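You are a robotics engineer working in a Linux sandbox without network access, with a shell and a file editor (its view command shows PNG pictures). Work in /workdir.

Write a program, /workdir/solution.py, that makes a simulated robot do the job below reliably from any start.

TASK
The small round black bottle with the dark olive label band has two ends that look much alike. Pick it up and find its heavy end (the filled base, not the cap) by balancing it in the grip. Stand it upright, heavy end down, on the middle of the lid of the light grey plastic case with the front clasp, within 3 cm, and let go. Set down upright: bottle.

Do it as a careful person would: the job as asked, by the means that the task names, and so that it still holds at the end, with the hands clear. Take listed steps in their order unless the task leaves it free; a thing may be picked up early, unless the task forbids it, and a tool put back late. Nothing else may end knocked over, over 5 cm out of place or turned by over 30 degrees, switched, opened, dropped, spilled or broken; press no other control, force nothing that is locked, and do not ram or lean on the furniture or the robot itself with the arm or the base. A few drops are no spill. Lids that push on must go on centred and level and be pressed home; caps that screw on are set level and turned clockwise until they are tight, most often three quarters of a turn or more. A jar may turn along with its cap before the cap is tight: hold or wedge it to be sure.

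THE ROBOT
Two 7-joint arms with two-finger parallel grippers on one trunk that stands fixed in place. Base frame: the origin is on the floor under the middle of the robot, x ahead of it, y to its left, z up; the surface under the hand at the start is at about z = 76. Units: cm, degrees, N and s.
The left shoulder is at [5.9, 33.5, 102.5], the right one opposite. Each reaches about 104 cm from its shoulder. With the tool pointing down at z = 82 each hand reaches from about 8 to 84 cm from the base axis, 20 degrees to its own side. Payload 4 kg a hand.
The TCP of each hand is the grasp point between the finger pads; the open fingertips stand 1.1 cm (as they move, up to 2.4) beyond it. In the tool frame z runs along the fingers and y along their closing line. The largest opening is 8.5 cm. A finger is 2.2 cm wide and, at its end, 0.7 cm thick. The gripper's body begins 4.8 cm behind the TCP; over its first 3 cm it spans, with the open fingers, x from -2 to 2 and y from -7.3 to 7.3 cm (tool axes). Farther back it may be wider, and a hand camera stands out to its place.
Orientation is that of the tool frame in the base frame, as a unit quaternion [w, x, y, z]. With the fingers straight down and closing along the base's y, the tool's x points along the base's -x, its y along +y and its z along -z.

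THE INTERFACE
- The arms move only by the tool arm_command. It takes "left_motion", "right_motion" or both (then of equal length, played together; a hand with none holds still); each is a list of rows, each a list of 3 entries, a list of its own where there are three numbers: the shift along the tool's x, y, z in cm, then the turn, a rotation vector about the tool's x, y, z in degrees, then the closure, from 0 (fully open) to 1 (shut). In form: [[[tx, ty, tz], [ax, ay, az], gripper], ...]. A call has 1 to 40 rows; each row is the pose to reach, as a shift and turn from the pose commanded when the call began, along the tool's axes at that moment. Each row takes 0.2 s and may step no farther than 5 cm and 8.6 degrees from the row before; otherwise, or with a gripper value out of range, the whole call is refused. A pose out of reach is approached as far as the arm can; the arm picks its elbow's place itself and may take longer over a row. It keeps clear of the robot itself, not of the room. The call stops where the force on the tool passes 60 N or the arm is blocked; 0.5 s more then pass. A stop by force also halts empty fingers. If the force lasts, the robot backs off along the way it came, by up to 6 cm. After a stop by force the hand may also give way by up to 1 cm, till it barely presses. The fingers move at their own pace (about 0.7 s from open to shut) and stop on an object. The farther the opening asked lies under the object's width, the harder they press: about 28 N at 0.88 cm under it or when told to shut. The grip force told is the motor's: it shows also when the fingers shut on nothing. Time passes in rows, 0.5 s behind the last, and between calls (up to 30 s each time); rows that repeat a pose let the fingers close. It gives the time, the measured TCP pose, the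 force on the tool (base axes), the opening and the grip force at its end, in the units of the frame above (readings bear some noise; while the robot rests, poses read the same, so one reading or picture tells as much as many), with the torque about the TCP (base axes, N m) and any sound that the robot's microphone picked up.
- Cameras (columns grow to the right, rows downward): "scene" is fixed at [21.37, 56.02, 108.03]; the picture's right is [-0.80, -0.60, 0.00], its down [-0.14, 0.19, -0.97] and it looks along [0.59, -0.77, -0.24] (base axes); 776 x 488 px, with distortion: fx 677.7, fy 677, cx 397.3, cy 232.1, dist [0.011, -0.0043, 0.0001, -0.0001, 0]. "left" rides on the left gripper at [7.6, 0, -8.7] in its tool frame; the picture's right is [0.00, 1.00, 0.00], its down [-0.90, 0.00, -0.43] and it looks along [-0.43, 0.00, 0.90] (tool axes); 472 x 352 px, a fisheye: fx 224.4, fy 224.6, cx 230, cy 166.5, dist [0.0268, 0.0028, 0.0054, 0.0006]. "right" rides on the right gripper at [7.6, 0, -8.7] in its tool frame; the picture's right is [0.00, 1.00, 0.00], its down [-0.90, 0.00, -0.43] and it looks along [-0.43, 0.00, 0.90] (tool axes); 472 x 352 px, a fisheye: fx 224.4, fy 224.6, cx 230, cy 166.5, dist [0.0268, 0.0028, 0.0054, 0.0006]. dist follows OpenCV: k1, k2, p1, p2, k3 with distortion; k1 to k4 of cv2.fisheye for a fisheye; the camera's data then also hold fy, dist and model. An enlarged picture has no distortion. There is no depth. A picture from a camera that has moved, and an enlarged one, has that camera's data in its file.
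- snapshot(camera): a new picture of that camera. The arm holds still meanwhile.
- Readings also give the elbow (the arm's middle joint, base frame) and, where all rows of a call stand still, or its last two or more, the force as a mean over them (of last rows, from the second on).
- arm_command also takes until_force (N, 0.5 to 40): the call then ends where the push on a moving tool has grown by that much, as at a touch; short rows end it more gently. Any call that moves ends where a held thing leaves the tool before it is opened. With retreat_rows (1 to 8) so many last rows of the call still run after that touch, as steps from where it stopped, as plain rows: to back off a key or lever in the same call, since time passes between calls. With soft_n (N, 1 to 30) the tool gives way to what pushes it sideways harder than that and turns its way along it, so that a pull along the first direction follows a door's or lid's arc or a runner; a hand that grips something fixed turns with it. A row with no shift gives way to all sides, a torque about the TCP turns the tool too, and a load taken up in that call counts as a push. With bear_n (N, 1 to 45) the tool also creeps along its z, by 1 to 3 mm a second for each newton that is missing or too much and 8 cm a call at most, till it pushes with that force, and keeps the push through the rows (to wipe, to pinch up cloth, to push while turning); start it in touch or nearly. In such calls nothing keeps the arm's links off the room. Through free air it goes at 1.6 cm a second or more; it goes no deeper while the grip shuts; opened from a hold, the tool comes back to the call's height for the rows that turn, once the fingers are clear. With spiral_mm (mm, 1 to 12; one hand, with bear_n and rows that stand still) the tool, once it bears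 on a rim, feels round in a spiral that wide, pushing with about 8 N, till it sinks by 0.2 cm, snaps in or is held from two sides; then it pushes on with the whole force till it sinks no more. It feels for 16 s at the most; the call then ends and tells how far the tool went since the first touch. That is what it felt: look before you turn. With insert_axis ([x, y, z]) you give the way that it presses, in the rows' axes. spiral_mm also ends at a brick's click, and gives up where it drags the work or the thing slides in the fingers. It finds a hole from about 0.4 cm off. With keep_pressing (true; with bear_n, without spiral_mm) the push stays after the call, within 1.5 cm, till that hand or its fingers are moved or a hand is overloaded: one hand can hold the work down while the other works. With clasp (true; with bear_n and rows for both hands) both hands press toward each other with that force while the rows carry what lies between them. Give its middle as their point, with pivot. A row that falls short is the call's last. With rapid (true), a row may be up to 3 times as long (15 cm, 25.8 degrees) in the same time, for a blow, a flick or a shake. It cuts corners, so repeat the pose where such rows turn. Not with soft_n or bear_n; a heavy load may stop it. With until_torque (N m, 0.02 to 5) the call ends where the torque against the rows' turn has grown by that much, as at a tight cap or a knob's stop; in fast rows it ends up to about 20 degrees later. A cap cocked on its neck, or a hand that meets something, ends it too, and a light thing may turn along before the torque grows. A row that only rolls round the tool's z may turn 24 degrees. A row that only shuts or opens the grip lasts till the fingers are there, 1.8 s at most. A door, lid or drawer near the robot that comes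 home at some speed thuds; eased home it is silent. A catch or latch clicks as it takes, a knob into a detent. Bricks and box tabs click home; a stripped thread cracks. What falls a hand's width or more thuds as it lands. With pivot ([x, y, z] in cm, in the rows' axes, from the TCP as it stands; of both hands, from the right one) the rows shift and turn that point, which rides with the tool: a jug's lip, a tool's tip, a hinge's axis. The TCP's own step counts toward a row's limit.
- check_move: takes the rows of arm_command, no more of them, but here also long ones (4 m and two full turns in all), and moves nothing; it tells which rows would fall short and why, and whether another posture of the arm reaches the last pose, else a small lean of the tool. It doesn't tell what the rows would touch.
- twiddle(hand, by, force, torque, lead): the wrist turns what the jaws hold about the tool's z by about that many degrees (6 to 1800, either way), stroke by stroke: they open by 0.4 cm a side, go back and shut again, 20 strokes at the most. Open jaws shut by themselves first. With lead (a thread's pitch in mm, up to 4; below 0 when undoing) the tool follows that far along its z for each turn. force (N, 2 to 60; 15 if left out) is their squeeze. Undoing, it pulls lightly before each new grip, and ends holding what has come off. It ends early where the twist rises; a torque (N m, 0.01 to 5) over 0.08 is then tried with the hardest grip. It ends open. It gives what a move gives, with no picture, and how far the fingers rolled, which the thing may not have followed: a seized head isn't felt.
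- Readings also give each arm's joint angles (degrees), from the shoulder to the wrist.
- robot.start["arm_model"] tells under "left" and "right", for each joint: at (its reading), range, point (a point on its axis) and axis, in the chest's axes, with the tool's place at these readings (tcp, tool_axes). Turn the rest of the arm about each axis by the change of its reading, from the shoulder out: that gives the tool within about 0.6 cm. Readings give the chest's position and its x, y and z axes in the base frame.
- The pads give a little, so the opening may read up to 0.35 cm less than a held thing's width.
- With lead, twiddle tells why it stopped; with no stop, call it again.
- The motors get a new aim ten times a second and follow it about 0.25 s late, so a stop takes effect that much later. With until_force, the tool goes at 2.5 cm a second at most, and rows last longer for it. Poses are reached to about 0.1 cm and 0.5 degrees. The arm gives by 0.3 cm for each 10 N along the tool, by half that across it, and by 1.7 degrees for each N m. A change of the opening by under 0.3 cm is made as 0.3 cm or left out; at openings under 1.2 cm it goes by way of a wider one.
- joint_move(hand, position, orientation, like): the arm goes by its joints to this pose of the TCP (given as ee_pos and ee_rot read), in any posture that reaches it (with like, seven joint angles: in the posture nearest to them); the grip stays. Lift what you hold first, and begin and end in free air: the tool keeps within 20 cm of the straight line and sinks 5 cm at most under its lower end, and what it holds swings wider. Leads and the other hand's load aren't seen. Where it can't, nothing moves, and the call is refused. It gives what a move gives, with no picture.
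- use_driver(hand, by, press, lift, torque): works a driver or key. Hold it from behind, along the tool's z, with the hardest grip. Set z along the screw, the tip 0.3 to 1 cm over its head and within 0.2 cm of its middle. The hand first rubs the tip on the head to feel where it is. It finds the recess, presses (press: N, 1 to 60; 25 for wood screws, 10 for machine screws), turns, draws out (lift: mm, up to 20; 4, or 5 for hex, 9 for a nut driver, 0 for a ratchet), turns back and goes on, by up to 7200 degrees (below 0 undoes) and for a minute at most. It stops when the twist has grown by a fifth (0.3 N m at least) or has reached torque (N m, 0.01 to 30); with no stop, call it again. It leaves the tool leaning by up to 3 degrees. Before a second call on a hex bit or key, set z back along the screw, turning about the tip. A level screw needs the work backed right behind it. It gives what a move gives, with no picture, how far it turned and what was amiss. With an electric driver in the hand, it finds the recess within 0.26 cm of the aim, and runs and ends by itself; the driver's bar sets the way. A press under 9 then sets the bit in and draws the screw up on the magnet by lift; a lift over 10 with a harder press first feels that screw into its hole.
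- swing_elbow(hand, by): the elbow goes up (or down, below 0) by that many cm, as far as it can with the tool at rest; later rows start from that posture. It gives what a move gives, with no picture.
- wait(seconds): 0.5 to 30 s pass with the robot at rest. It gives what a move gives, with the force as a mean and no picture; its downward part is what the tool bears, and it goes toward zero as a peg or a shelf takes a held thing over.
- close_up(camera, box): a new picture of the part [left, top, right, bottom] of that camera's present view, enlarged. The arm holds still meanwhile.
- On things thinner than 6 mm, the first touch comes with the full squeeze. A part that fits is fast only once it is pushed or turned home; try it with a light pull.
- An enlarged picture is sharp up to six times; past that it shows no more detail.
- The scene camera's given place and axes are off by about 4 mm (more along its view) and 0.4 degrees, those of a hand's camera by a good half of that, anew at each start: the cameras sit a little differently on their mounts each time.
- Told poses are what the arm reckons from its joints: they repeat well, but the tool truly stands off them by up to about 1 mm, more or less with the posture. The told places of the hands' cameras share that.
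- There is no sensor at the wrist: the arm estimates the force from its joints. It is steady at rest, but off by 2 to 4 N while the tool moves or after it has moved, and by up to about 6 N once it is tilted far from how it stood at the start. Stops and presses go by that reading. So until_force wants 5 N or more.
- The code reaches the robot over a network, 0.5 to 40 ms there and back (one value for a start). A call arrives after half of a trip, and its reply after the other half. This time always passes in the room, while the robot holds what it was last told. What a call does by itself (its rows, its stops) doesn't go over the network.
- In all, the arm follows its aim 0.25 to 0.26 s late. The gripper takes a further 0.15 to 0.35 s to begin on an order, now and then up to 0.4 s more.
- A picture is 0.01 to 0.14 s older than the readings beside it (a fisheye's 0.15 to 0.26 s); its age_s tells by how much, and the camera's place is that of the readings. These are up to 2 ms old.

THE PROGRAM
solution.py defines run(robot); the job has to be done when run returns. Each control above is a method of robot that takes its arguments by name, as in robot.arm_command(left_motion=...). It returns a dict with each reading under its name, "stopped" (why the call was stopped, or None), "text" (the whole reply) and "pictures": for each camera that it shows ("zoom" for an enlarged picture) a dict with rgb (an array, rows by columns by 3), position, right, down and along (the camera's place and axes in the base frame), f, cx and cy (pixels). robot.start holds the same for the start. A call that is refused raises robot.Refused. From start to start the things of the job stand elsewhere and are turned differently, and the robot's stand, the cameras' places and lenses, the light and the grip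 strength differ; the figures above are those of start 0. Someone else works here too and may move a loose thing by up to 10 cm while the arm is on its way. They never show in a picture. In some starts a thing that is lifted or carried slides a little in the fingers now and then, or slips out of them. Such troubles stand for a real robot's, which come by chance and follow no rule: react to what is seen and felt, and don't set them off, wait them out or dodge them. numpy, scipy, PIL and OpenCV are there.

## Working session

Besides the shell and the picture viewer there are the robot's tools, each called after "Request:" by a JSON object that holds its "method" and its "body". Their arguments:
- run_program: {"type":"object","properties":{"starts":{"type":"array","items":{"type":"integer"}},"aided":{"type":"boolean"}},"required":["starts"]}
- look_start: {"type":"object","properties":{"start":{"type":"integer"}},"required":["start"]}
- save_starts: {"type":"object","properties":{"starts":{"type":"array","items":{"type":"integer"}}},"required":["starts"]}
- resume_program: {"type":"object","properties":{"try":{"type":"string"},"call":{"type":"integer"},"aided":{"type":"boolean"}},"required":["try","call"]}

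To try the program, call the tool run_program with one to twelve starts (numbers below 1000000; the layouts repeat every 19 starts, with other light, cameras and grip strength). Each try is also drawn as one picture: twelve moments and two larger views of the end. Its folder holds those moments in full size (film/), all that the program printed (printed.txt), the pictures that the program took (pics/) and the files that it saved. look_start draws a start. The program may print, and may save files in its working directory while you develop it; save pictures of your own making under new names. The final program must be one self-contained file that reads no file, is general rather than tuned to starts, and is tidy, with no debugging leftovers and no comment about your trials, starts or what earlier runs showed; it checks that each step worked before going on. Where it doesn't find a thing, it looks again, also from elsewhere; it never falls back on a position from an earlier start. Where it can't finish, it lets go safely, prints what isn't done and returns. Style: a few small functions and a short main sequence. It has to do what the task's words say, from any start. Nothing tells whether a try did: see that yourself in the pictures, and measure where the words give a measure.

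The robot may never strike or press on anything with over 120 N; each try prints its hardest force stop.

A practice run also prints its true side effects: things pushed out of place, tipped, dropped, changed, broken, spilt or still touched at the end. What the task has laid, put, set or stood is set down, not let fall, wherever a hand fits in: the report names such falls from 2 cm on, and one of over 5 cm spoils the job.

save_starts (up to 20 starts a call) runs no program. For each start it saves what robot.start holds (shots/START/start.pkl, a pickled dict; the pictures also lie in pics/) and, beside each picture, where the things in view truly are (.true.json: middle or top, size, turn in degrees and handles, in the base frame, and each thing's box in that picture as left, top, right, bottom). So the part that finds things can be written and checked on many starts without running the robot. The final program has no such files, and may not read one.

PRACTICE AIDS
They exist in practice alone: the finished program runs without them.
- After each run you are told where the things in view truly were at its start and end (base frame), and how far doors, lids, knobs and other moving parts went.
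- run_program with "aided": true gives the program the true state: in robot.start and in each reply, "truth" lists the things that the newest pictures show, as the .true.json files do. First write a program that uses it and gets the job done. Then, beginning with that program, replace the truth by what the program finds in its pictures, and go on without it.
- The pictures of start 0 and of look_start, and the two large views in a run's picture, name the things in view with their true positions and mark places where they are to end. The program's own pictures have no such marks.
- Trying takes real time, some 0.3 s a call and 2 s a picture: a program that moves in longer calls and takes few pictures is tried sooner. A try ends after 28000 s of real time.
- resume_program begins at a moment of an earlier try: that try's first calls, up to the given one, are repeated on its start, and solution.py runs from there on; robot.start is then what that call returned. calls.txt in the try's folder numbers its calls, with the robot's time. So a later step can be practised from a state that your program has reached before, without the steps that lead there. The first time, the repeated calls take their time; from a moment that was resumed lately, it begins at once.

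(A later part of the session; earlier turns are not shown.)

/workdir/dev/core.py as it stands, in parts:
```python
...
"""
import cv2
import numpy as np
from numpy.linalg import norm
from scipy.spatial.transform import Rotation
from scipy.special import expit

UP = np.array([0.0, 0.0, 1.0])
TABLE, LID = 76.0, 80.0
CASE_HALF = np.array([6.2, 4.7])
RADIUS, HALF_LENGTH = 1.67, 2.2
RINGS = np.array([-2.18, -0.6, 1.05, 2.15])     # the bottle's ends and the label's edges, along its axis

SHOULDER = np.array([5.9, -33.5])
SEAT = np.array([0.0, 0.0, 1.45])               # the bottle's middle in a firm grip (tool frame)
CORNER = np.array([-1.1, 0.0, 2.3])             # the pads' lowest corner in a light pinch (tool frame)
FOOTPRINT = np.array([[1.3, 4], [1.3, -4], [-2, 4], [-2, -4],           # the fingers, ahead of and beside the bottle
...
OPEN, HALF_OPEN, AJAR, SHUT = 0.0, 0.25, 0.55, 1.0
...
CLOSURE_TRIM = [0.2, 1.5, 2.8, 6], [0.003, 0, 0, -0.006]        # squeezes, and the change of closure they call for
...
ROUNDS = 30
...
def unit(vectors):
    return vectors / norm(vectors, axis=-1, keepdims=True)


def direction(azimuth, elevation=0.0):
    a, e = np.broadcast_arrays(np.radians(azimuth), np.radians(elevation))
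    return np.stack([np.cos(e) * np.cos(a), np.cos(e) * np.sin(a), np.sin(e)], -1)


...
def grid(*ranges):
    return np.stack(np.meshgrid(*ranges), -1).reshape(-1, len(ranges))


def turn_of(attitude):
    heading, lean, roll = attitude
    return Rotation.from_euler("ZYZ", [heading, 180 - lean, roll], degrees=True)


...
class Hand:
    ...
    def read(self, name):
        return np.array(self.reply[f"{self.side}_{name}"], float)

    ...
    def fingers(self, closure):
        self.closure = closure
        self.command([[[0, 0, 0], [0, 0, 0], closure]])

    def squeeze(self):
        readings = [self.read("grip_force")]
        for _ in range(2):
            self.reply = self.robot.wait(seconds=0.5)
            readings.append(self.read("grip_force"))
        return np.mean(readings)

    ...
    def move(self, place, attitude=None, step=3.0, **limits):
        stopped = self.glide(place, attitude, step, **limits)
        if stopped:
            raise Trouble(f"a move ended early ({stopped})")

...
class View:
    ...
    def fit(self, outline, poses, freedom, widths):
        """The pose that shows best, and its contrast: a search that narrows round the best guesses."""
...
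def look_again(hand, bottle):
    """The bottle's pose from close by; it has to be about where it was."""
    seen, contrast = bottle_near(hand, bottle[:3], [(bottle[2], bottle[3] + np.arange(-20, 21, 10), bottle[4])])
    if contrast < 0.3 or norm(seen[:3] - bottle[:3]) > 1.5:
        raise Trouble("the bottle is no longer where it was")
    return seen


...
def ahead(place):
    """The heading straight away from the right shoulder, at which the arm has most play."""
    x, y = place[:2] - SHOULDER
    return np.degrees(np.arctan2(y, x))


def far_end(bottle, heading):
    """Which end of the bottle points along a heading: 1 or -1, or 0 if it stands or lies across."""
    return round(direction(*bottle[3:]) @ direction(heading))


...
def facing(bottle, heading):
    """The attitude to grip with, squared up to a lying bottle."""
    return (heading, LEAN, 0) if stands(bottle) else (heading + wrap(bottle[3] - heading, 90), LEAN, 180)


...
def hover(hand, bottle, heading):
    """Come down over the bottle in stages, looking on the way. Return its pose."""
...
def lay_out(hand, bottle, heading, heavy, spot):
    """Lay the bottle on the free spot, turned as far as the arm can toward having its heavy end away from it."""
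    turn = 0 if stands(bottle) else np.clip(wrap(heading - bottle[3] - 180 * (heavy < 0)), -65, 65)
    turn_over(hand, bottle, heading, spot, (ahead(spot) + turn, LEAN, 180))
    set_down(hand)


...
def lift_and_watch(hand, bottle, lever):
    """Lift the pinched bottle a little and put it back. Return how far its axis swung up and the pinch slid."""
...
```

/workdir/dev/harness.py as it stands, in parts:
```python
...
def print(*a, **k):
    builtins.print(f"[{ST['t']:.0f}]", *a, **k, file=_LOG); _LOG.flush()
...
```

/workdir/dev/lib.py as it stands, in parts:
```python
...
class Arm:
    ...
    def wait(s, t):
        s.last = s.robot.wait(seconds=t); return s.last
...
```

```bash
cd /workdir; cat > dev/traj2.py <<'E'
import sys, re, glob, numpy as np
sys.dont_write_bytecode=True
sys.path.insert(0,'/workdir/dev')
import core as S
from scipy.special import expit
def load(f):
    out=[]
    for l in open(f):
        m=re.match(r'Pinched (\S+) cm from the middle.* hold (?:of )?(\S+) N: swung by (\S+) deg',l)
        if m: out.append(tuple(map(float,m.groups())))
    return out
def logodds(p,drift=0,lo=0.9):
    offsets = np.linspace(0.2, 0.6, 9)
    centre, need = S.grid(np.r_[-offsets, offsets], np.geomspace(lo, 2.5, 20)).T
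    b=np.ones(len(centre)); out=[]
    for lever,h,sw in p:
        t=np.sign(lever)*sw>5
        tips = expit((abs(lever - centre) - h / need) / 0.18)
        b*=0.03+0.94*(tips if t else 1-tips); b/=b.sum()
        B=b.reshape(20,18); b=((1-drift)*B+drift*B.mean(0)).ravel()
        out.append(np.log10(b[centre>0].sum()/b[centre<0].sum()))
    return np.array(out), np.average(need,weights=b)
if __name__=='__main__':
    for f in sorted(sum([glob.glob(f'runs/{a}_*/printed.txt') for a in sys.argv[1:]],[])):
        p=load(f); lo,need=logodds(p)
        print(f, len(p), 'min logodds %.1f'%lo.min(), 'end %.1f'%lo[-1], 'need %.2f'%need)
E
python3 dev/traj2.py 044 045 046; grep -v Pinched runs/046_start77/printed.txt; grep Pinched runs/046_start77/printed.txt | awk '{print $2,$8,$12}' | paste - - - - - -
```

```text
runs/044_start76/printed.txt 10 min logodds 0.4 end 4.6 need 1.43
runs/044_start77/printed.txt 15 min logodds -0.4 end 4.5 need 1.15
runs/044_start78/printed.txt 12 min logodds -0.1 end 4.4 need 0.99
runs/044_start79/printed.txt 7 min logodds 0.9 end 4.5 need 1.73
runs/044_start82/printed.txt 9 min logodds 0.6 end 4.5 need 1.33
runs/044_start85/printed.txt 12 min logodds 0.6 end 4.4 need 1.15
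runs/045_start76/printed.txt 8 min logodds 0.6 end 4.6 need 1.78
runs/045_start77/printed.txt 11 min logodds -0.4 end 4.5 need 1.22
runs/045_start78/printed.txt 19 min logodds -0.4 end 4.1 need 0.98
runs/045_start82/printed.txt 13 min logodds -0.6 end 4.1 need 1.14
runs/045_start83/printed.txt 10 min logodds 0.4 end 4.6 need 1.35
runs/045_start85/printed.txt 19 min logodds 0.3 end 4.2 need 1.12
runs/046_start76/printed.txt 20 min logodds -2.0 end 4.6 need 1.72
runs/046_start77/printed.txt 58 min logodds -3.7 end 4.7 need 1.10
runs/046_start78/printed.txt 15 min logodds -0.4 end 4.3 need 1.44
runs/046_start79/printed.txt 21 min logodds -0.3 end 4.2 need 1.46
runs/046_start82/printed.txt 10 min logodds -0.1 end 4.2 need 1.07
runs/046_start85/printed.txt 15 min logodds -0.4 end 4.6 need 0.99
turned round: azimuth 225.5903069625894 heading 45.59030696258941
verdict 1 azimuth 223.22919544215603
-0.7 1.3 -6	+1.4 2.7 +2	-0.8 1.4 -2	+1.7 2.5 +2	-0.8 1.1 +0	+1.8 2.0 +20
-0.8 1.3 +2	-1.0 1.1 -3	+1.7 1.8 +10	-1.0 0.8 +2	+1.7 1.7 +20	-1.2 1.2 +2
+1.7 1.7 +0	-1.1 1.2 +0	+1.8 1.8 +0	-1.1 1.1 +0	+1.8 2.2 +2	+1.8 1.7 +2
-1.0 1.1 -4	+1.7 2.0 +3	-1.8 1.8 -2	+1.7 1.5 +2	-1.7 2.4 +0	+1.7 1.5 +2
-1.7 1.7 -14	+1.7 1.8 +14	-1.7 1.6 -10	+1.8 1.7 +0	-1.7 1.9 -18	+1.7 1.6 +8
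-1.7 1.6 -22	+1.7 1.9 +12	-1.7 1.6 -20	+1.7 1.6 +2	-1.7 1.5 -10	+1.2 1.3 +2
-1.7 1.5 -20	+1.3 1.1 +14	-1.7 2.0 -10	+1.1 1.2 +14	+1.8 1.9 +3	+1.8 1.6 +20
-1.2 1.2 -2	-1.8 2.1 -20	+1.7 2.0 +12	-1.7 1.9 -10	+1.7 1.7 +8	-1.7 2.0 -20
+1.7 1.8 +3	-1.7 1.8 -21	+1.7 1.7 +4	-1.7 1.9 -22	+1.7 1.9 +8	+1.7 1.8 +4
-1.7 1.7 -3	-1.7 2.0 -16	+1.6 1.7 +0	-1.7 1.8 -21		
```

```bash
cd /workdir; cat > dev/both.py <<'E'

# ---- dev: pinch statistics both ways round
import json
LOG = open("log.txt", "w"); TR = {}; PH = [0]; RNG = np.random.default_rng(1)
class Spy:
    def __init__(s, r): s.r = r; s.start = r.start; s.Refused = r.Refused
    def __getattr__(s, n):
        f = getattr(s.r, n)
        def g(**k):
            o = f(**k)
            if n in ("snapshot", "close_up"):
                for t in o.get("truth", []): TR[t["name"]] = t
            return o
        return g
def tmid():
    b, c = (np.array(TR[n]["centre"]) for n in ("flux bottle", "flux bottle cap")); u = unit(b - c)
    return (b - 0.2 * u + c + 1.4 * u) / 2, u
def judge(p): return (-1 if PH[0] == 1 else 0), 1.5
class Stop(BaseException): pass
def stand_on_lid(hand, watcher, bottle, heading, heavy, spot, case):
    if abs(heading - ahead(bottle)) > 45: return lay_out(hand, bottle, heading, heavy, spot)
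    PH[0] = 2
def balance(hand, bottle, heading, pinches):
    bottle = hover(hand, bottle, heading)
    clos = {-1: 0.62, 1: 0.627}; ratio = {-1: 0.6, 1: 0.8}; last = {-1: 2.8, 1: 2.8}
    for i in range(40):
        side = (-1, 1)[i % 2]; depth = (0.4, 0.17)[i // 2 % 2]; share = np.interp(depth, [0.14, 0.4], [0.68, 1])
        lev = np.clip(ratio[side] * (last[side] - 0.9) * share + RNG.normal() * 0.15, 0.4, 1.8)
        bottle = look_again(hand, bottle)
        attitude = facing(bottle, hand.attitude[0])
        pivot = bottle[:3] + side * lev * direction(bottle[3]) - depth * UP
        hand.move(pivot - turn_of(attitude).apply(CORNER), attitude, step=0.5, until_force=12)
        for k in range(8):
            c = clos[side]; hand.fingers(c); s = hand.squeeze()
            clos[side] += np.interp(s, *CLOSURE_TRIM)
            if 1.2 < s < 4.8: break
            hand.fingers(AJAR)
        else: continue
        last[side] = s
        bottle = look_again(hand, bottle)
        corner = hand.place + hand.turn.apply(CORNER)
        lever = (corner - bottle[:3]) @ direction(bottle[3]); m, u = tmid()
        _squeezes = []
        _mv = hand.move
        def mv(*a, **k):
            _mv(*a, **k); _squeezes.append(float(hand.read("grip_force")))
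        hand.move = mv
        swing, slide = lift_and_watch(hand, bottle, lever)
        del hand.move
        m2, u2 = tmid()
        tipped = side * swing > 5
        if tipped or slide < 0.6: ratio[side] = np.clip(ratio[side] * (0.85 if tipped else 1.18), 0.2, 2)
        LOG.write(json.dumps(dict(ph=PH[0], far=int(far_end(bottle, hand.attitude[0]) * side), side=side, depth=depth, lever=round(lever, 2), tlever=round((corner - m) @ u, 2), tdepth=round(m[2] - corner[2], 2), c=round(c, 4), k=k, s=round(s, 2), s2=_squeezes, swing=swing, slide=round(slide, 1), tswing=round(np.degrees(np.arcsin(u2[2])), 1), tlift=round(m2[2] - m[2], 2))) + "\n"); LOG.flush()
        hand.fingers(0.5)
    hand.fingers(HALF_OPEN); hand.move(hand.place + 4 * UP)
    if PH[0] == 2: raise Stop
    PH[0] = 1
_run = run; ROUNDS = 14
def run(robot):
    try: _run(Spy(robot))
    except Stop: pass
E
cat dev/core.py dev/both.py > solution.py
```

```text
(no output)
```

Request:
{"method": "run_program", "body": {"starts": [77,82,76,79,80,84], "aided": true}}

```text
start 77: the program ran to its end; ended at 1041 s after 1494 calls; force stops 0; side effects: none; picture: runs/047_start77/film.png
truly, at the start (base frame, cm): flux bottle middle [63.1, -11.6, 77.6], turned -93.0 degrees; socket set case middle [66.3, 8.6, 78.0], turned -106.0 degrees; flux bottle cap middle [61.5, -11.5, 77.7], turned -93.0 degrees; desk display middle [72.0, -12.0, 81.0], turned -91.0 degrees; loyalty card middle [82.4, 26.4, 76.0], turned -101.0 degrees; extension cord middle [82.0, -20.3, 76.4]; black patch cable middle [78.3, 49.1, 76.3]; plastic vial middle [86.3, 35.9, 76.4], turned -86.0 degrees; white dimmer knob middle [89.2, 17.6, 81.4], turned to 0.0 degrees (shut 0.0, open 300.0); narrow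 screw tin lid middle [91.7, 31.6, 83.4], turned -90.0 degrees; white dimmer middle [89.2, 17.6, 79.3], turned -82.0 degrees; extension cord socket middle [89.2, -29.3, 77.2], turned 20.0 degrees; string light bundle middle [84.6, -46.2, 78.2], turned -78.0 degrees; narrow screw tin middle [91.7, 31.6, 81.8], turned -90.0 degrees; wide screw tin lid middle [91.0, 31.5, 79.6], turned -90.0 degrees; screw bag middle [84.5, 8.9, 76.5], its own corners [[79.8, 7.5, 76.5], [85.9, 4.2, 76.4], [89.0, 10.1, 76.5], [83.1, 13.3, 76.6]], 100% lying open
truly, at the end (base frame, cm): flux bottle middle [61.6, -16.9, 77.6], turned 123.0 degrees; socket set case middle [66.3, 8.6, 78.0], turned -106.0 degrees; flux bottle cap middle [62.9, -16.0, 77.7], turned 123.0 degrees; desk display middle [72.0, -12.0, 81.0], turned -91.0 degrees; extension cord middle [82.0, -20.3, 76.4]; extension cord middle [86.0, -6.6, 76.6]; extension cord socket middle [89.2, -29.3, 77.2], turned 20.0 degrees; long screwdriver middle [92.4, 3.0, 77.1], turned 67.0 degrees; screw bag middle [84.5, 8.9, 76.5], its own corners [[79.8, 7.5, 76.5], [85.9, 4.2, 76.4], [89.0, 10.1, 76.5], [83.1, 13.3, 76.6]], 100% lying open; wire stripper middle [94.6, -0.1, 76.5], turned 68.0 degrees; string light bundle middle [84.6, -46.2, 78.2], turned -78.0 degrees; wire stripper handle middle [95.6, -2.9, 76.5], turned to 0.0 degrees (shut 0.0, open 18.0); black patch cable middle [78.3, 49.1, 76.3]; near clamp screw middle [89.0, 10.8, 78.7], turned to 0.0 degrees (shut 720.0, open 0.0); cord label card middle [100.4, -14.4, 76.0], its own corners [[96.9, -10.9, 76.0], [96.5, -17.4, 76.0], [103.9, -17.9, 76.0], [104.3, -11.4, 76.0]], 100% lying open; spinner wheel middle [99.3, -6.6, 76.7], turned to -0.0 degrees (shut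 0.0, open 360.0)
truly, parts that move: white dimmer knob turns from 0 (shut) to 300 (open) degrees: 0 at the start, 0 to 0 on the way, 0 at the end; wire stripper handle turns from 0 (shut) to 18 (open) degrees: 0 at the start, 0 to 0 on the way, 0 at the end; spinner wheel turns from 0 (shut) to 360 (open) degrees: -0 at the start, -0 to -0 on the way, -0 at the end; clamp strap slides from 2 (shut) to 0 (open) mm: 0.1 at the start, 0.1 to 0.1 on the way, 0.1 at the end; near clamp screw turns from 720 (shut) to 0 (open) degrees: 0 at the start, 0 to 0 on the way, 0 at the end

start 82: the program ran to its end; ended at 1050 s after 1462 calls; force stops 0; side effects: none; picture: runs/047_start82/film.png
truly, at the start (base frame, cm): flux bottle middle [68.1, -16.6, 77.6], turned -93.0 degrees; socket set case middle [68.1, 4.6, 78.0], turned 128.0 degrees; flux bottle cap middle [66.5, -16.5, 77.7], turned -93.0 degrees; desk display middle [77.0, -17.0, 81.0], turned -91.0 degrees; extension cord middle [87.0, -25.3, 76.4]; loyalty card middle [87.4, 21.4, 76.0], turned -101.0 degrees
truly, at the end (base frame, cm): flux bottle middle [64.5, -17.6, 77.6], turned 128.0 degrees; socket set case middle [68.1, 4.6, 78.0], turned 128.0 degrees; flux bottle cap middle [65.8, -16.6, 77.7], turned 128.0 degrees; desk display middle [77.0, -17.0, 81.0], turned -91.0 degrees; extension cord middle [87.0, -25.3, 76.4]; extension cord middle [91.0, -11.7, 76.6]; long screwdriver middle [97.4, -2.0, 77.1], turned 67.0 degrees; screw bag middle [89.5, 3.9, 76.5], its own corners [[84.8, 2.5, 76.5], [90.9, -0.8, 76.4], [94.0, 5.1, 76.5], [88.1, 8.3, 76.6]], 100% lying open; extension cord socket middle [94.2, -34.4, 77.2], turned 20.0 degrees; mounting screw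 middle [90.2, 2.8, 76.2], turned 18.0 degrees; mounting screw middle [89.7, 3.7, 76.3], turned 13.0 degrees; mounting screw middle [89.3, 4.7, 76.3], turned 6.0 degrees; wire stripper middle [99.6, -5.1, 76.5], turned 68.0 degrees; wire stripper handle middle [100.6, -7.9, 76.5], turned to 0.0 degrees (shut 0.0, open 18.0); near clamp screw middle [94.0, 5.8, 78.7], turned to 0.0 degrees (shut 720.0, open 0.0); clamp strap middle [95.2, 5.9, 78.5], slid to 0.01 (shut 0.2, open 0.0)
truly, parts that move: near clamp screw turns from 720 (shut) to 0 (open) degrees: 0 at the start, 0 to 0 on the way, 0 at the end; wire stripper handle turns from 0 (shut) to 18 (open) degrees: 0 at the start, 0 to 0 on the way, 0 at the end; spinner wheel turns from 0 (shut) to 360 (open) degrees: -0 at the start, -0 to -0 on the way, -0 at the end; clamp strap slides from 2 (shut) to 0 (open) mm: 0.1 at the start, 0.1 to 0.1 on the way, 0.1 at the end; far clamp screw turns from 720 (shut) to 0 (open) degrees: 0 at the start, 0 to 0 on the way, 0 at the end; first plate screw turns from 1080 (shut) to 0 (open) degrees: 1080 at the start, 1080 to 1080 on the way, 1080 at the end

start 76: the program ran to its end; ended at 1013 s after 1450 calls; force stops 0; side effects: none; picture: runs/047_start76/film.png
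truly, at the start (base frame, cm): flux bottle middle [68.1, -6.6, 77.6], turned -93.0 degrees; socket set case middle [72.8, 14.0, 78.0], turned -79.0 degrees; flux bottle cap middle [66.5, -6.5, 77.7], turned -93.0 degrees; desk display middle [77.0, -7.0, 81.0], turned -91.0 degrees; extension cord middle [87.0, -15.3, 76.4]; string light bundle middle [89.6, -41.2, 78.2], turned -78.0 degrees; extension cord socket middle [94.2, -24.3, 77.2], turned 20.0 degrees
truly, at the end (base frame, cm): flux bottle middle [63.6, -6.9, 77.6], turned 133.0 degrees; socket set case middle [72.8, 14.0, 78.0], turned -79.0 degrees; flux bottle cap middle [64.8, -5.9, 77.7], turned 133.0 degrees; desk display middle [77.0, -7.0, 81.0], turned -91.0 degrees; extension cord middle [87.0, -15.3, 76.4]; extension cord middle [91.0, -1.6, 76.6]; long screwdriver middle [97.4, 8.0, 77.1], turned 67.0 degrees; screw bag middle [89.5, 13.9, 76.5], its own corners [[84.8, 12.5, 76.5], [90.9, 9.2, 76.4], [94.0, 15.1, 76.5], [88.1, 18.3, 76.6]], 100% lying open; mounting screw middle [90.2, 12.8, 76.2], turned 18.0 degrees; mounting screw middle [89.7, 13.7, 76.3], turned 13.0 degrees; mounting screw middle [89.3, 14.7, 76.3], turned 6.0 degrees; extension cord socket middle [94.2, -24.3, 77.2], turned 20.0 degrees; wire stripper middle [99.6, 4.9, 76.5], turned 68.0 degrees; near clamp screw middle [94.0, 15.8, 78.7], turned to 0.0 degrees (shut 720.0, open 0.0); wire stripper handle middle [100.6, 2.1, 76.5], turned to 0.0 degrees (shut 0.0, open 18.0); clamp strap middle [95.2, 15.9, 78.5], slid to 0.01 (shut 0.2, open 0.0)
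truly, parts that move: near clamp screw turns from 720 (shut) to 0 (open) degrees: 0 at the start, 0 to 0 on the way, 0 at the end; wire stripper handle turns from 0 (shut) to 18 (open) degrees: 0 at the start, 0 to 0 on the way, 0 at the end; clamp strap slides from 2 (shut) to 0 (open) mm: 0.1 at the start, 0.1 to 0.1 on the way, 0.1 at the end

start 79: the program ran to its end; ended at 1195 s after 1590 calls; force stops 0; side effects: none; picture: runs/047_start79/film.png
truly, at the start (base frame, cm): flux bottle middle [63.1, -6.6, 77.6], turned -93.0 degrees; socket set case middle [67.4, 14.6, 78.0], turned -63.0 degrees; flux bottle cap middle [61.5, -6.5, 77.7], turned -93.0 degrees; desk display middle [72.0, -7.0, 81.0], turned -91.0 degrees; extension cord middle [82.0, -15.3, 76.4]; loyalty card middle [82.4, 31.4, 76.0], turned -101.0 degrees; screw bag middle [84.5, 13.9, 76.5], its own corners [[79.8, 12.5, 76.5], [85.9, 9.2, 76.4], [89.0, 15.1, 76.5], [83.1, 18.3, 76.6]], 100% lying open; white dimmer knob middle [89.2, 22.6, 81.4], turned to 0.0 degrees (shut 0.0, open 300.0)
truly, at the end (base frame, cm): flux bottle middle [59.6, -7.7, 77.6], turned 88.0 degrees; socket set case middle [67.4, 14.6, 78.0], turned -63.0 degrees; flux bottle cap middle [61.2, -7.8, 77.7], turned 88.0 degrees; desk display middle [72.0, -7.0, 81.0], turned -91.0 degrees; extension cord middle [82.0, -15.3, 76.4]; extension cord middle [86.0, -1.7, 76.6]; long screwdriver middle [92.4, 8.0, 77.1], turned 67.0 degrees; screw bag middle [84.5, 13.9, 76.5], its own corners [[79.8, 12.5, 76.5], [85.9, 9.2, 76.4], [89.0, 15.1, 76.5], [83.1, 18.3, 76.6]], 100% lying open; mounting screw middle [85.2, 12.8, 76.2], turned 18.0 degrees; mounting screw middle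 [84.7, 13.7, 76.3], turned 13.0 degrees; mounting screw middle [84.3, 14.7, 76.3], turned 6.0 degrees; extension cord socket middle [89.2, -24.4, 77.2], turned 20.0 degrees; wire stripper middle [94.6, 4.9, 76.5], turned 68.0 degrees; near clamp screw middle [89.0, 15.8, 78.7], turned to 0.0 degrees (shut 720.0, open 0.0); wire stripper handle middle [95.6, 2.1, 76.5], turned to 0.0 degrees (shut 0.0, open 18.0); clamp strap middle [90.2, 15.9, 78.5], slid to 0.01 (shut 0.2, open 0.0)
truly, parts that move: white dimmer knob turns from 0 (shut) to 300 (open) degrees: 0 at the start, 0 to 0 on the way, 0 at the end; wire stripper handle turns from 0 (shut) to 18 (open) degrees: 0 at the start, 0 to 0 on the way, 0 at the end; spinner wheel turns from 0 (shut) to 360 (open) degrees: -0 at the start, -0 to -0 on the way, -0 at the end; clamp strap slides from 2 (shut) to 0 (open) mm: 0.1 at the start, 0.1 to 0.1 on the way, 0.1 at the end; near clamp screw turns from 720 (shut) to 0 (open) degrees: 0 at the start, 0 to 0 on the way, 0 at the end

start 80: the program ran to its end; ended at 1096 s after 1562 calls; force stops 0; side effects: none; picture: runs/047_start80/film.png
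truly, at the start (base frame, cm): flux bottle middle [68.1, -16.6, 77.6], turned -93.0 degrees; socket set case middle [71.4, 3.9, 78.0], turned -176.0 degrees; flux bottle cap middle [66.5, -16.5, 77.7], turned -93.0 degrees; desk display middle [77.0, -17.0, 81.0], turned -91.0 degrees; loyalty card middle [87.4, 21.4, 76.0], turned -101.0 degrees
truly, at the end (base frame, cm): flux bottle middle [63.3, -15.7, 77.7], turned 133.0 degrees; socket set case middle [71.4, 3.9, 78.0], turned -176.0 degrees; flux bottle cap middle [64.5, -14.6, 77.7], turned 133.0 degrees; desk display middle [77.0, -17.0, 81.0], turned -91.0 degrees; extension cord middle [87.0, -25.3, 76.4]; extension cord middle [91.0, -11.7, 76.6]; long screwdriver middle [97.4, -2.0, 77.1], turned 67.0 degrees; screw bag middle [89.5, 3.9, 76.5], its own corners [[84.8, 2.5, 76.5], [90.9, -0.8, 76.4], [94.0, 5.1, 76.5], [88.1, 8.3, 76.6]], 100% lying open; mounting screw middle [89.3, 4.7, 76.3], turned 6.0 degrees; extension cord socket middle [94.2, -34.4, 77.2], turned 20.0 degrees; wire stripper middle [99.6, -5.1, 76.5], turned 68.0 degrees; near clamp screw middle [94.0, 5.8, 78.7], turned to 0.0 degrees (shut 720.0, open 0.0); wire stripper handle middle [100.6, -7.9, 76.5], turned to 0.0 degrees (shut 0.0, open 18.0); clamp strap middle [95.2, 5.9, 78.5], slid to 0.01 (shut 0.2, open 0.0); black patch cable middle [83.3, 44.1, 76.3]; spinner wheel middle [104.3, -11.6, 76.7], turned to -0.0 degrees (shut 0.0, open 360.0)
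truly, parts that move: near clamp screw turns from 720 (shut) to 0 (open) degrees: 0 at the start, 0 to 0 on the way, 0 at the end; wire stripper handle turns from 0 (shut) to 18 (open) degrees: 0 at the start, 0 to 0 on the way, 0 at the end; clamp strap slides from 2 (shut) to 0 (open) mm: 0.1 at the start, 0.1 to 0.1 on the way, 0.1 at the end; spinner wheel turns from 0 (shut) to 360 (open) degrees: -0 at the start, -0 to -0 on the way, -0 at the end; white dimmer knob turns from 0 (shut) to 300 (open) degrees: 0 at the start, 0 to 0 on the way, 0 at the end; far clamp screw turns from 720 (shut) to 0 (open) degrees: 0 at the start, 0 to 0 on the way, 0 at the end

start 84: the program ran to its end; ended at 1001 s after 1468 calls; force stops 0; side effects: none; picture: runs/047_start84/film.png
truly, at the start (base frame, cm): flux bottle middle [68.1, -11.6, 77.6], turned -93.0 degrees; socket set case middle [72.4, 11.1, 78.0], turned 61.0 degrees; flux bottle cap middle [66.5, -11.5, 77.7], turned -93.0 degrees; desk display middle [77.0, -12.0, 81.0], turned -91.0 degrees
truly, at the end (base frame, cm): flux bottle middle [66.9, -16.1, 77.7], turned 138.0 degrees; socket set case middle [72.4, 11.1, 78.0], turned 61.0 degrees; flux bottle cap middle [68.0, -14.9, 77.7], turned 138.0 degrees; desk display middle [77.0, -12.0, 81.0], turned -91.0 degrees; extension cord middle [87.0, -20.3, 76.4]; extension cord middle [91.0, -6.7, 76.6]; extension cord socket middle [94.2, -29.4, 77.2], turned 20.0 degrees; long screwdriver middle [97.4, 3.0, 77.1], turned 67.0 degrees; screw bag middle [89.5, 8.9, 76.5], its own corners [[84.8, 7.5, 76.5], [90.9, 4.2, 76.4], [94.0, 10.1, 76.5], [88.1, 13.3, 76.6]], 100% lying open; mounting screw middle [90.2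, 7.8, 76.2], turned 18.0 degrees; mounting screw middle [89.7, 8.7, 76.3], turned 13.0 degrees; mounting screw middle [89.3, 9.7, 76.3], turned 6.0 degrees; wire stripper middle [99.6, -0.1, 76.5], turned 68.0 degrees; wire stripper handle middle [100.6, -2.9, 76.5], turned to 0.0 degrees (shut 0.0, open 18.0); string light bundle middle [89.6, -46.2, 78.2], turned -78.0 degrees; near clamp screw middle [94.0, 10.8, 78.7], turned to 0.0 degrees (shut 720.0, open 0.0)
truly, parts that move: wire stripper handle turns from 0 (shut) to 18 (open) degrees: 0 at the start, 0 to 0 on the way, 0 at the end; spinner wheel turns from 0 (shut) to 360 (open) degrees: -0 at the start, -0 to -0 on the way, -0 at the end; clamp strap slides from 2 (shut) to 0 (open) mm: 0.1 at the start, 0.1 to 0.1 on the way, 0.1 at the end; near clamp screw turns from 720 (shut) to 0 (open) degrees: 0 at the start, 0 to 0 on the way, 0 at the end
```

```bash
cd /workdir; cp dev/final_v2.py solution.py; wc -l runs/047_*/log.txt; python3 - <<'E'
import json
for l in open('/workdir/runs/047_start77/log.txt'):
    d=json.loads(l); print(*d.values())
E
```

```text
   80 runs/047_start76/log.txt
   80 runs/047_start77/log.txt
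   80 runs/047_start79/log.txt
   80 runs/047_start80/log.txt
   80 runs/047_start82/log.txt
   80 runs/047_start84/log.txt
  480 total
0 -1 -1 0.4 -1.23 -1.19 0.34 0.62 0 2.23 [2.0, 1.5] -9.0 0.1 -7.1 1.11
0 1 1 0.4 1.57 1.61 0.34 0.627 0 1.87 [2.1, 2.1] 12.0 0.4 17.3 0.62
0 -1 -1 0.17 -0.51 -0.58 0.2 0.62 0 1.47 [1.6, 1.1] -19.5 0.3 -17.3 0.97
0 1 1 0.17 0.36 0.32 0.11 0.627 0 2.07 [2.5, 2.0] 0.0 0.3 -3.6 1.2
0 -1 -1 0.4 -0.34 -0.38 0.34 0.6201 0 1.77 [2.1, 2.3] -1.5 0.1 0.0 1.19
0 1 1 0.4 1.0 1.05 0.34 0.627 0 2.6 [2.5, 1.8] 3.0 0.2 3.6 1.07
0 -1 -1 0.17 -0.38 -0.41 0.11 0.6201 0 1.73 [1.8, 1.8] -19.5 0.7 -21.8 0.96
0 1 1 0.17 1.26 1.23 0.11 0.627 0 2.03 [1.5, 2.3] 13.5 0.2 14.9 0.84
0 -1 -1 0.4 -0.41 -0.38 0.43 0.6201 0 1.23 [1.0, 1.2] -27.0 0.8 -26.5 0.78
0 1 1 0.4 0.99 0.98 0.34 0.627 0 2.5 [2.1, 2.0] 4.5 0.2 7.1 1.06
0 -1 -1 0.17 -0.37 -0.38 0.2 0.6207 0 1.47 [1.4, 1.5] -25.5 1.1 -29.7 0.8
0 1 1 0.17 1.2 1.23 0.11 0.627 0 2.23 [2.5, 2.0] 7.5 0.1 7.1 0.96
0 -1 -1 0.4 -0.38 -0.37 0.34 0.6239 2 2.8 [2.7, 2.8] -1.5 0.2 0.0 1.19
0 1 1 0.4 1.06 1.09 0.34 0.627 0 2.73 [2.3, 2.3] -1.5 0.2 3.6 1.17
0 -1 -1 0.17 -0.41 -0.43 0.2 0.6239 0 1.5 [1.4, 1.3] -27.0 0.8 -29.7 0.8
0 1 1 0.17 1.35 1.36 0.11 0.627 0 2.13 [2.2, 2.1] 15.0 0.1 17.3 0.82
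0 -1 -1 0.4 -0.29 -0.27 0.26 0.6239 0 1.9 [2.6, 2.4] 1.5 0.2 0.0 1.19
0 1 1 0.4 0.96 0.97 0.34 0.627 0 2.73 [2.2, 1.8] 3.0 0.2 0.0 1.09
0 -1 -1 0.17 -0.43 -0.45 0.2 0.6239 0 1.73 [1.5, 1.5] -24.0 0.8 -24.8 0.8
0 1 1 0.17 1.21 1.19 0.11 0.627 0 2.37 [2.5, 2.0] 4.5 0.2 3.6 1.17
0 -1 -1 0.4 -0.37 -0.36 0.34 0.6239 0 1.47 [1.1, 2.0] -19.5 0.6 -21.8 0.96
0 1 1 0.4 1.58 1.6 0.43 0.627 0 2.5 [2.7, 2.4] 3.0 0.2 3.6 0.99
0 -1 -1 0.17 -0.41 -0.42 0.11 0.624 0 1.8 [1.6, 2.0] -7.5 0.4 -7.5 1.11
0 1 1 0.17 1.68 1.65 0.11 0.627 0 2.43 [2.5, 2.4] 21.0 0.2 17.3 0.62
0 -1 -1 0.4 -0.4 -0.46 0.43 0.624 0 1.37 [1.8, 1.1] -18.0 0.7 -18.4 0.86
0 1 1 0.4 1.45 1.51 0.34 0.627 0 2.33 [2.0, 2.7] 0.0 0.3 3.5 1.17
0 -1 -1 0.17 -0.38 -0.42 0.2 0.6243 0 1.63 [1.5, 2.1] -25.5 0.8 -26.5 0.78
0 1 1 0.17 1.29 1.26 0.11 0.627 0 2.33 [1.8, 2.3] 3.0 0.2 7.5 1.07
0 -1 -1 0.4 -0.4 -0.35 0.34 0.6243 0 1.27 [1.6, 1.6] -19.5 0.6 -18.3 0.95
0 1 1 0.4 1.79 1.74 0.34 0.627 0 2.63 [2.9, 2.2] 7.5 0.4 11.1 0.85
0 -1 -1 0.17 -0.36 -0.35 0.11 0.6248 0 1.47 [1.8, 2.0] -25.5 0.9 -26.3 0.87
0 1 1 0.17 1.45 1.46 0.11 0.627 0 1.93 [1.8, 2.1] 9.0 0.4 10.4 0.85
0 -1 -1 0.4 -0.35 -0.32 0.34 0.6249 0 1.63 [1.5, 1.6] -24.0 0.8 -23.0 0.85
0 1 1 0.4 1.46 1.45 0.34 0.627 0 2.13 [2.5, 2.3] 3.0 0.1 0.0 1.09
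0 -1 -1 0.17 -0.38 -0.41 0.11 0.6249 0 1.7 [2.0, 1.9] -25.5 0.6 -26.3 0.87
0 1 1 0.17 1.28 1.26 0.11 0.627 0 1.93 [2.2, 2.0] 4.5 0.2 3.5 1.08
0 -1 -1 0.4 -0.39 -0.38 0.34 0.6249 0 1.57 [1.8, 1.5] -18.0 0.4 -18.1 0.95
0 1 1 0.4 1.38 1.35 0.34 0.627 0 3.0 [2.5, 2.9] 1.5 0.1 3.5 1.07
0 -1 -1 0.17 -0.4 -0.41 0.11 0.6249 0 1.43 [1.5, 1.5] -24.0 0.7 -22.7 0.95
0 1 1 0.17 1.78 1.76 0.11 0.6266 0 1.8 [1.9, 2.5] 18.0 0.3 18.1 0.62
2 1 -1 0.4 -0.94 -1.01 0.43 0.6219 1 3.47 [3.7, 3.3] 0.0 0.1 0.0 1.1
2 -1 1 0.4 1.44 1.41 0.34 0.627 0 2.57 [2.1, 2.5] -1.5 0.1 0.0 1.19
2 1 -1 0.17 -1.3 -1.32 0.11 0.6207 0 1.87 [2.0, 2.2] -22.5 0.3 -22.0 0.66
2 -1 1 0.17 1.02 0.98 0.11 0.627 0 1.6 [1.6, 1.7] 15.0 0.1 10.9 0.85
2 1 -1 0.4 -0.57 -0.62 0.43 0.6207 0 2.17 [1.9, 1.8] -6.0 0.2 -10.9 0.94
2 -1 1 0.4 0.61 0.57 0.34 0.627 0 2.6 [2.5, 2.2] 1.5 0.0 0.0 1.19
2 1 -1 0.17 -0.47 -0.5 0.2 0.6207 0 1.5 [1.6, 1.6] -15.0 1.2 -26.3 0.78
2 -1 1 0.17 1.09 1.09 0.11 0.627 0 2.13 [1.8, 1.8] 21.0 0.3 21.1 0.7
2 1 -1 0.4 -0.44 -0.48 0.43 0.6207 0 1.77 [2.0, 2.3] -7.5 0.3 -18.6 0.86
2 -1 1 0.4 1.07 1.05 0.34 0.627 0 1.9 [2.4, 1.9] 9.0 0.1 3.8 0.98
2 1 -1 0.17 -0.4 -0.42 0.2 0.6207 0 1.97 [0.0, 2.4] -16.5 1.2 0.0 0.0
2 -1 1 0.17 0.37 0.3 0.11 0.627 0 1.9 [1.7, 1.8] 0.0 0.2 0.0 1.19
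2 1 -1 0.4 -0.47 -0.52 0.43 0.6207 0 2.27 [2.2, 1.6] -10.5 0.5 -17.7 0.87
2 -1 1 0.4 0.75 0.75 0.34 0.627 0 1.87 [2.6, 1.6] 1.5 0.0 0.0 1.19
2 1 -1 0.17 -0.41 -0.46 0.11 0.6207 0 1.8 [0.1, 2.3] -18.0 0.2 0.0 0.09
2 -1 1 0.17 0.55 0.52 0.11 0.627 0 1.83 [1.6, 2.2] -1.5 0.2 0.0 1.19
2 1 -1 0.4 -0.43 -0.48 0.43 0.6207 0 1.83 [2.3, 2.3] -12.0 0.4 -17.7 0.87
2 -1 1 0.4 1.06 1.06 0.34 0.627 0 1.77 [2.0, 1.5] 1.5 0.0 0.0 1.19
2 1 -1 0.17 -0.36 -0.39 0.11 0.6244 2 2.93 [3.2, 3.3] 1.5 0.1 0.0 1.19
2 -1 1 0.17 0.81 0.76 0.11 0.627 0 2.83 [2.5, 3.3] -1.5 0.1 0.0 1.29
2 1 -1 0.4 -0.49 -0.52 0.43 0.6242 0 2.13 [2.1, 1.6] 3.0 0.0 0.0 1.1
2 -1 1 0.4 1.78 1.76 0.34 0.6269 0 2.3 [2.3, 2.4] 21.0 0.0 17.7 0.62
2 1 -1 0.17 -0.42 -0.45 0.2 0.6242 0 1.73 [0.1, 2.0] -12.0 1.0 0.0 0.0
2 -1 1 0.17 1.13 1.14 0.11 0.6269 0 1.93 [2.3, 2.0] 21.0 0.4 21.5 0.71
2 1 -1 0.4 -0.44 -0.52 0.43 0.6242 0 1.67 [1.8, 2.3] 0.0 0.1 0.0 1.1
2 -1 1 0.4 1.11 1.13 0.34 0.6269 0 1.87 [1.5, 2.1] 13.5 0.1 10.7 0.95
2 1 -1 0.17 -0.45 -0.5 0.2 0.6242 0 1.37 [1.3, 1.5] 1.5 0.0 -3.6 1.01
2 -1 1 0.17 0.74 0.73 0.11 0.6269 0 2.3 [2.5, 1.6] 1.5 0.1 0.0 1.19
2 1 -1 0.4 -0.4 -0.45 0.43 0.6245 0 1.83 [1.6, 2.2] -10.5 0.5 -17.5 0.87
2 -1 1 0.4 1.69 1.69 0.34 0.6269 0 2.67 [2.5, 1.9] 21.0 0.1 18.1 0.62
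2 1 -1 0.17 -0.39 -0.43 0.2 0.6245 0 1.8 [1.7, 2.4] -13.5 0.9 -30.5 0.8
2 -1 1 0.17 1.2 1.18 0.11 0.6269 0 1.87 [1.9, 1.6] 22.5 0.2 21.5 0.71
2 1 -1 0.4 -0.42 -0.45 0.43 0.6245 0 1.63 [1.3, 2.0] -13.5 1.1 -22.6 0.77
2 -1 1 0.4 0.87 0.86 0.34 0.6269 0 1.7 [2.0, 1.2] 7.5 0.0 3.6 1.18
2 1 -1 0.17 -0.39 -0.38 0.11 0.6245 0 1.63 [0.2, 0.1] 3.0 1.2 -3.5 0.0
2 -1 1 0.17 0.55 0.51 0.11 0.6269 0 3.17 [3.0, 3.3] 3.0 0.0 -3.6 1.2
2 1 -1 0.4 -0.42 -0.43 0.43 0.6245 0 2.03 [2.4, 2.0] -3.0 0.0 -7.2 1.12
2 -1 1 0.4 1.67 1.66 0.34 0.6263 0 2.23 [2.4, 2.0] 21.0 0.1 17.5 0.62
2 1 -1 0.17 -0.39 -0.44 0.11 0.6245 0 1.5 [0.1, 1.2] -1.5 1.2 -3.4 0.0
2 -1 1 0.17 0.62 0.6 0.11 0.6263 0 2.27 [2.2, 2.8] 1.5 0.0 0.0 1.19
```

```bash
cd /workdir; cat > dev/fit.py <<'E'
import json, glob, numpy as np, sys
from scipy.optimize import minimize
from scipy.special import expit
import matplotlib; matplotlib.use('Agg'); import matplotlib.pyplot as plt
D=[]; names=sorted(glob.glob('runs/047_*/log.txt'))
for i,f in enumerate(names):
    for l in open(f):
        d=json.loads(l); d['run']=i; D.append(d)
fig,ax=plt.subplots(len(names),2,figsize=(14,2.0*len(names)),sharex=True,sharey=True)
for d in D:
    tip=d['side']*d['swing']>5; lost=d['tlift']<0.4
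    ax[d['run'],d['ph']//2].scatter(d['lever'],d['s'],c='k' if lost else 'r' if tip else 'b',marker='o' if d['depth']>0.3 else 'x',s=22)
for i,f in enumerate(names):
    ax[i,0].set_ylabel(f[9:16]); ax[i,0].grid(); ax[i,1].grid()
    print(f,'k',np.bincount([d['k'] for d in D if d['run']==i]), 'lever err', [np.round(np.mean([d['lever']-d['tlever'] for d in D if d['run']==i and d['ph']==p]),2) for p in (0,2)])
plt.tight_layout(); plt.savefig('dev/fit.png',dpi=90)
G=[d for d in D if d['tlift']>=0.4]
A={k:np.array([d[k] for d in G]) for k in ('lever','s','depth','run','far','side','swing','ph')}
A['s2']=np.array([(3*d['s']+sum(d['s2']))/5 for d in G])
tip=A['side']*A['swing']>5
def nll(x,key):
    c,b,B,fd,soft,capf=x[:6]; need=np.exp(x[6:])[A['run']]
    share=np.where(A['depth']>0.3,1,fd)
    eff=A['side']*(A['lever']-c)-b*A['far']
    p=expit((eff-share*np.where(A['side']<0,capf,1)*(A[key]-B)/need)/abs(soft))*0.98+0.01
    return -np.log(np.where(tip,p,1-p)).sum()
for key in ('s','s2'):
  for fixcap in (True,False):
    f=(lambda x:nll(np.r_[x[:5],1,x[6:]],key)) if fixcap else (lambda x:nll(x,key))
    r=minimize(f,np.r_[0.4,0,0.9,0.7,0.18,1,np.full(len(names),0.3)],method='Powell')
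    print(key,'nll %.1f n %d'%(r.fun,len(G)),'c,b,B,fd,soft,capf',np.round(r.x[:6],2),'need',np.round(np.exp(r.x[6:]),2))
E
python3 dev/fit.py
```

```text
Traceback (most recent call last):
  File "/workdir/dev/fit.py", line 4, in <module>
    import matplotlib; matplotlib.use('Agg'); import matplotlib.pyplot as plt
    ^^^^^^^^^^^^^^^^^
ModuleNotFoundError: No module named 'matplotlib'
```

View /workdir/dev/fit.png

```text
The path /workdir/dev/fit.png does not exist. Please provide a valid path.
```

```bash
cd /workdir; python3 - <<'E'
s=open('dev/fit.py').read()
a=s.index("fig,ax="); b=s.index("G=[d")
s=s[:a]+'''import cv2
W,H=600,190
im=np.full((H*len(names),2*W,3),255,np.uint8)
def px(run,col,l,q): return int(col*W+W/2+l*150),int(run*H+H-(q-1)*48)
for i,f in enumerate(names):
    for col in (0,1):
        for l in (-1.5,-1,-.5,0,.5,1,1.5): cv2.line(im,px(i,col,l,1),px(i,col,l,4.9),(200,200,200) if l else (90,90,90),1)
        for q in (1,2,3,4): cv2.line(im,px(i,col,-1.95,q),px(i,col,1.95,q),(200,200,200) if q>1 else (0,0,0),1)
        cv2.putText(im,f[9:16]+(' reversed' if col else ''),px(i,col,-.45,4.3),0,0.5,(0,0,0))
    print(f,'k',np.bincount([d['k'] for d in D if d['run']==i]), 'lever err', [np.round(np.mean([d['lever']-d['tlever'] for d in D if d['run']==i and d['ph']==p]),2) for p in (0,2)])
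for d in D:
    tip=d['side']*d['swing']>5; lost=d['tlift']<0.4
    cv2.circle(im,px(d['run'],d['ph']//2,d['lever'],d['s']),4,(0,0,0) if lost else (0,0,255) if tip else (255,0,0),-1 if d['depth']>0.3 else 1)
cv2.imwrite('dev/fit.png',im)
'''+s[b:]
s=s.replace("import matplotlib; matplotlib.use('Agg'); import matplotlib.pyplot as plt\n","")
open('dev/fit.py','w').write(s)
E
python3 dev/fit.py
```

```text
runs/047_start76/log.txt k [79  1] lever err [np.float64(0.05), np.float64(0.02)]
runs/047_start77/log.txt k [77  1  2] lever err [np.float64(0.0), np.float64(0.03)]
runs/047_start79/log.txt k [48 28  4] lever err [np.float64(-0.08), np.float64(0.05)]
runs/047_start80/log.txt k [54 23  3] lever err [np.float64(-0.04), np.float64(0.08)]
runs/047_start82/log.txt k [75  5] lever err [np.float64(-0.1), np.float64(0.04)]
runs/047_start84/log.txt k [78  1  1] lever err [np.float64(-0.03), np.float64(-0.02)]
s nll 144.5 n 452 c,b,B,fd,soft,capf [0.42 0.08 0.01 0.97 0.12 1.  ] need [3.05 2.54 2.45 3.17 1.79 3.42]
s nll 144.5 n 452 c,b,B,fd,soft,capf [0.41 0.08 0.01 0.97 0.12 0.95] need [2.97 2.49 2.39 3.11 1.74 3.36]
s2 nll 153.5 n 452 c,b,B,fd,soft,capf [0.44 0.07 0.27 0.94 0.12 1.  ] need [2.59 2.2  2.01 2.5  1.57 2.99]
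s2 nll 152.1 n 452 c,b,B,fd,soft,capf [0.27 0.06 0.45 0.9  0.11 0.63] need [1.81 1.61 1.41 1.74 1.06 2.18]
```

View /workdir/dev/fit.png

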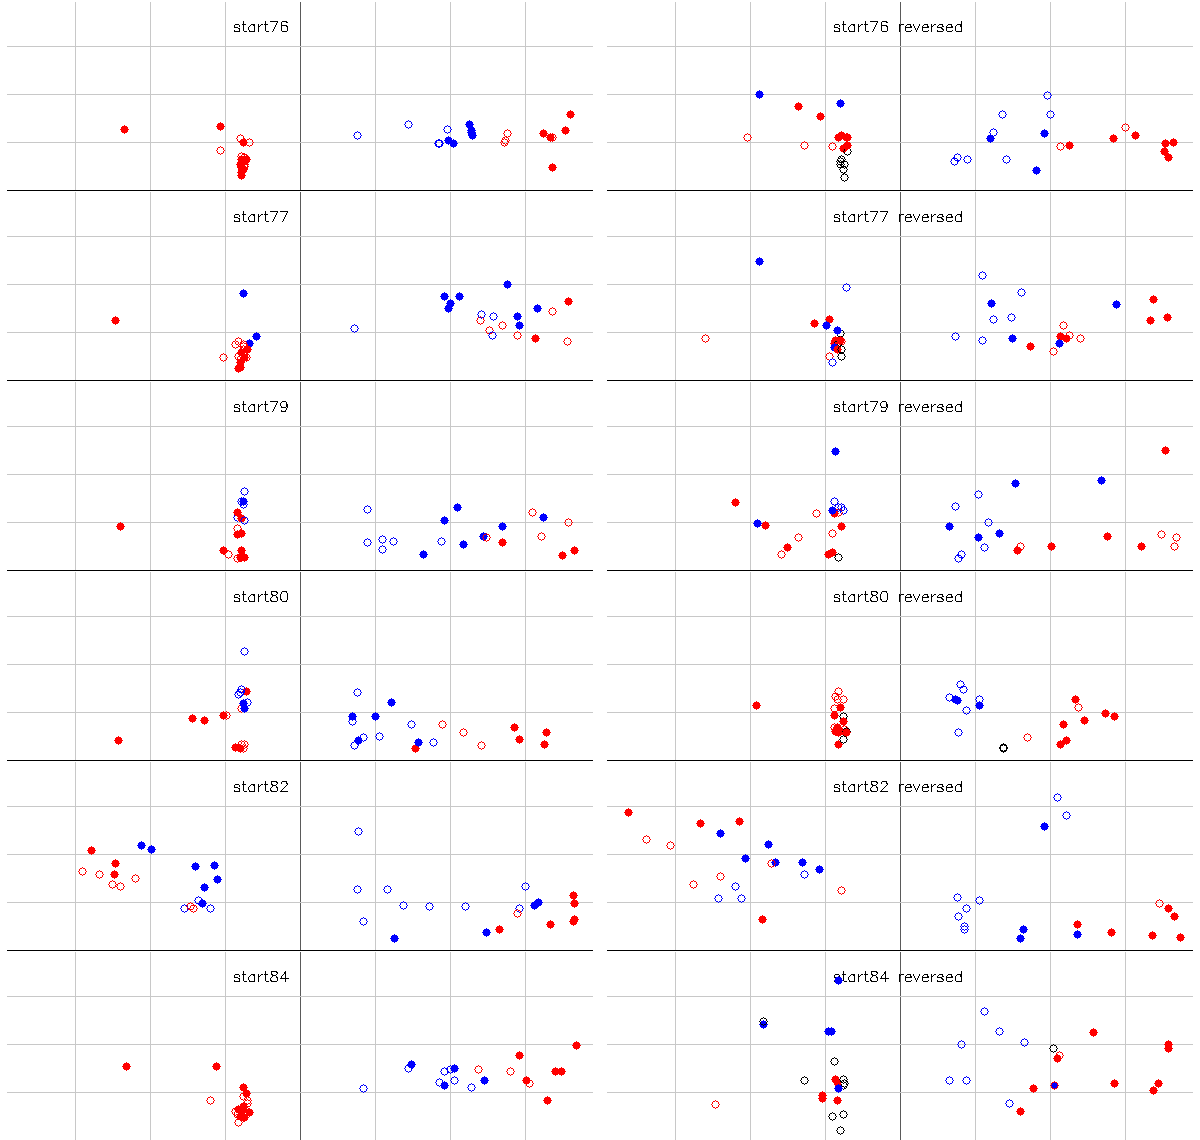

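```bash
cd /workdir; cat > solution.py <<'E'
import numpy as np
def run(robot):
    def f(c):
        return robot.arm_command(right_motion=[[[0,0,0],[0,0,0],c]])
    for c in (0.627, 0.624):
      for pre in (0.5, 0.55, 0.45, 0.25):
        out=[]
        for rep in range(7):
            f(pre); r=f(float(c)); g=[r["right_grip_force"]]
            for _ in range(2):
                r=robot.wait(seconds=0.5); g.append(r["right_grip_force"])
            out.append(round(float(np.mean(g)),1))
        print(c, pre, out)
    f(0.4)
E
```

```text
(no output)
```

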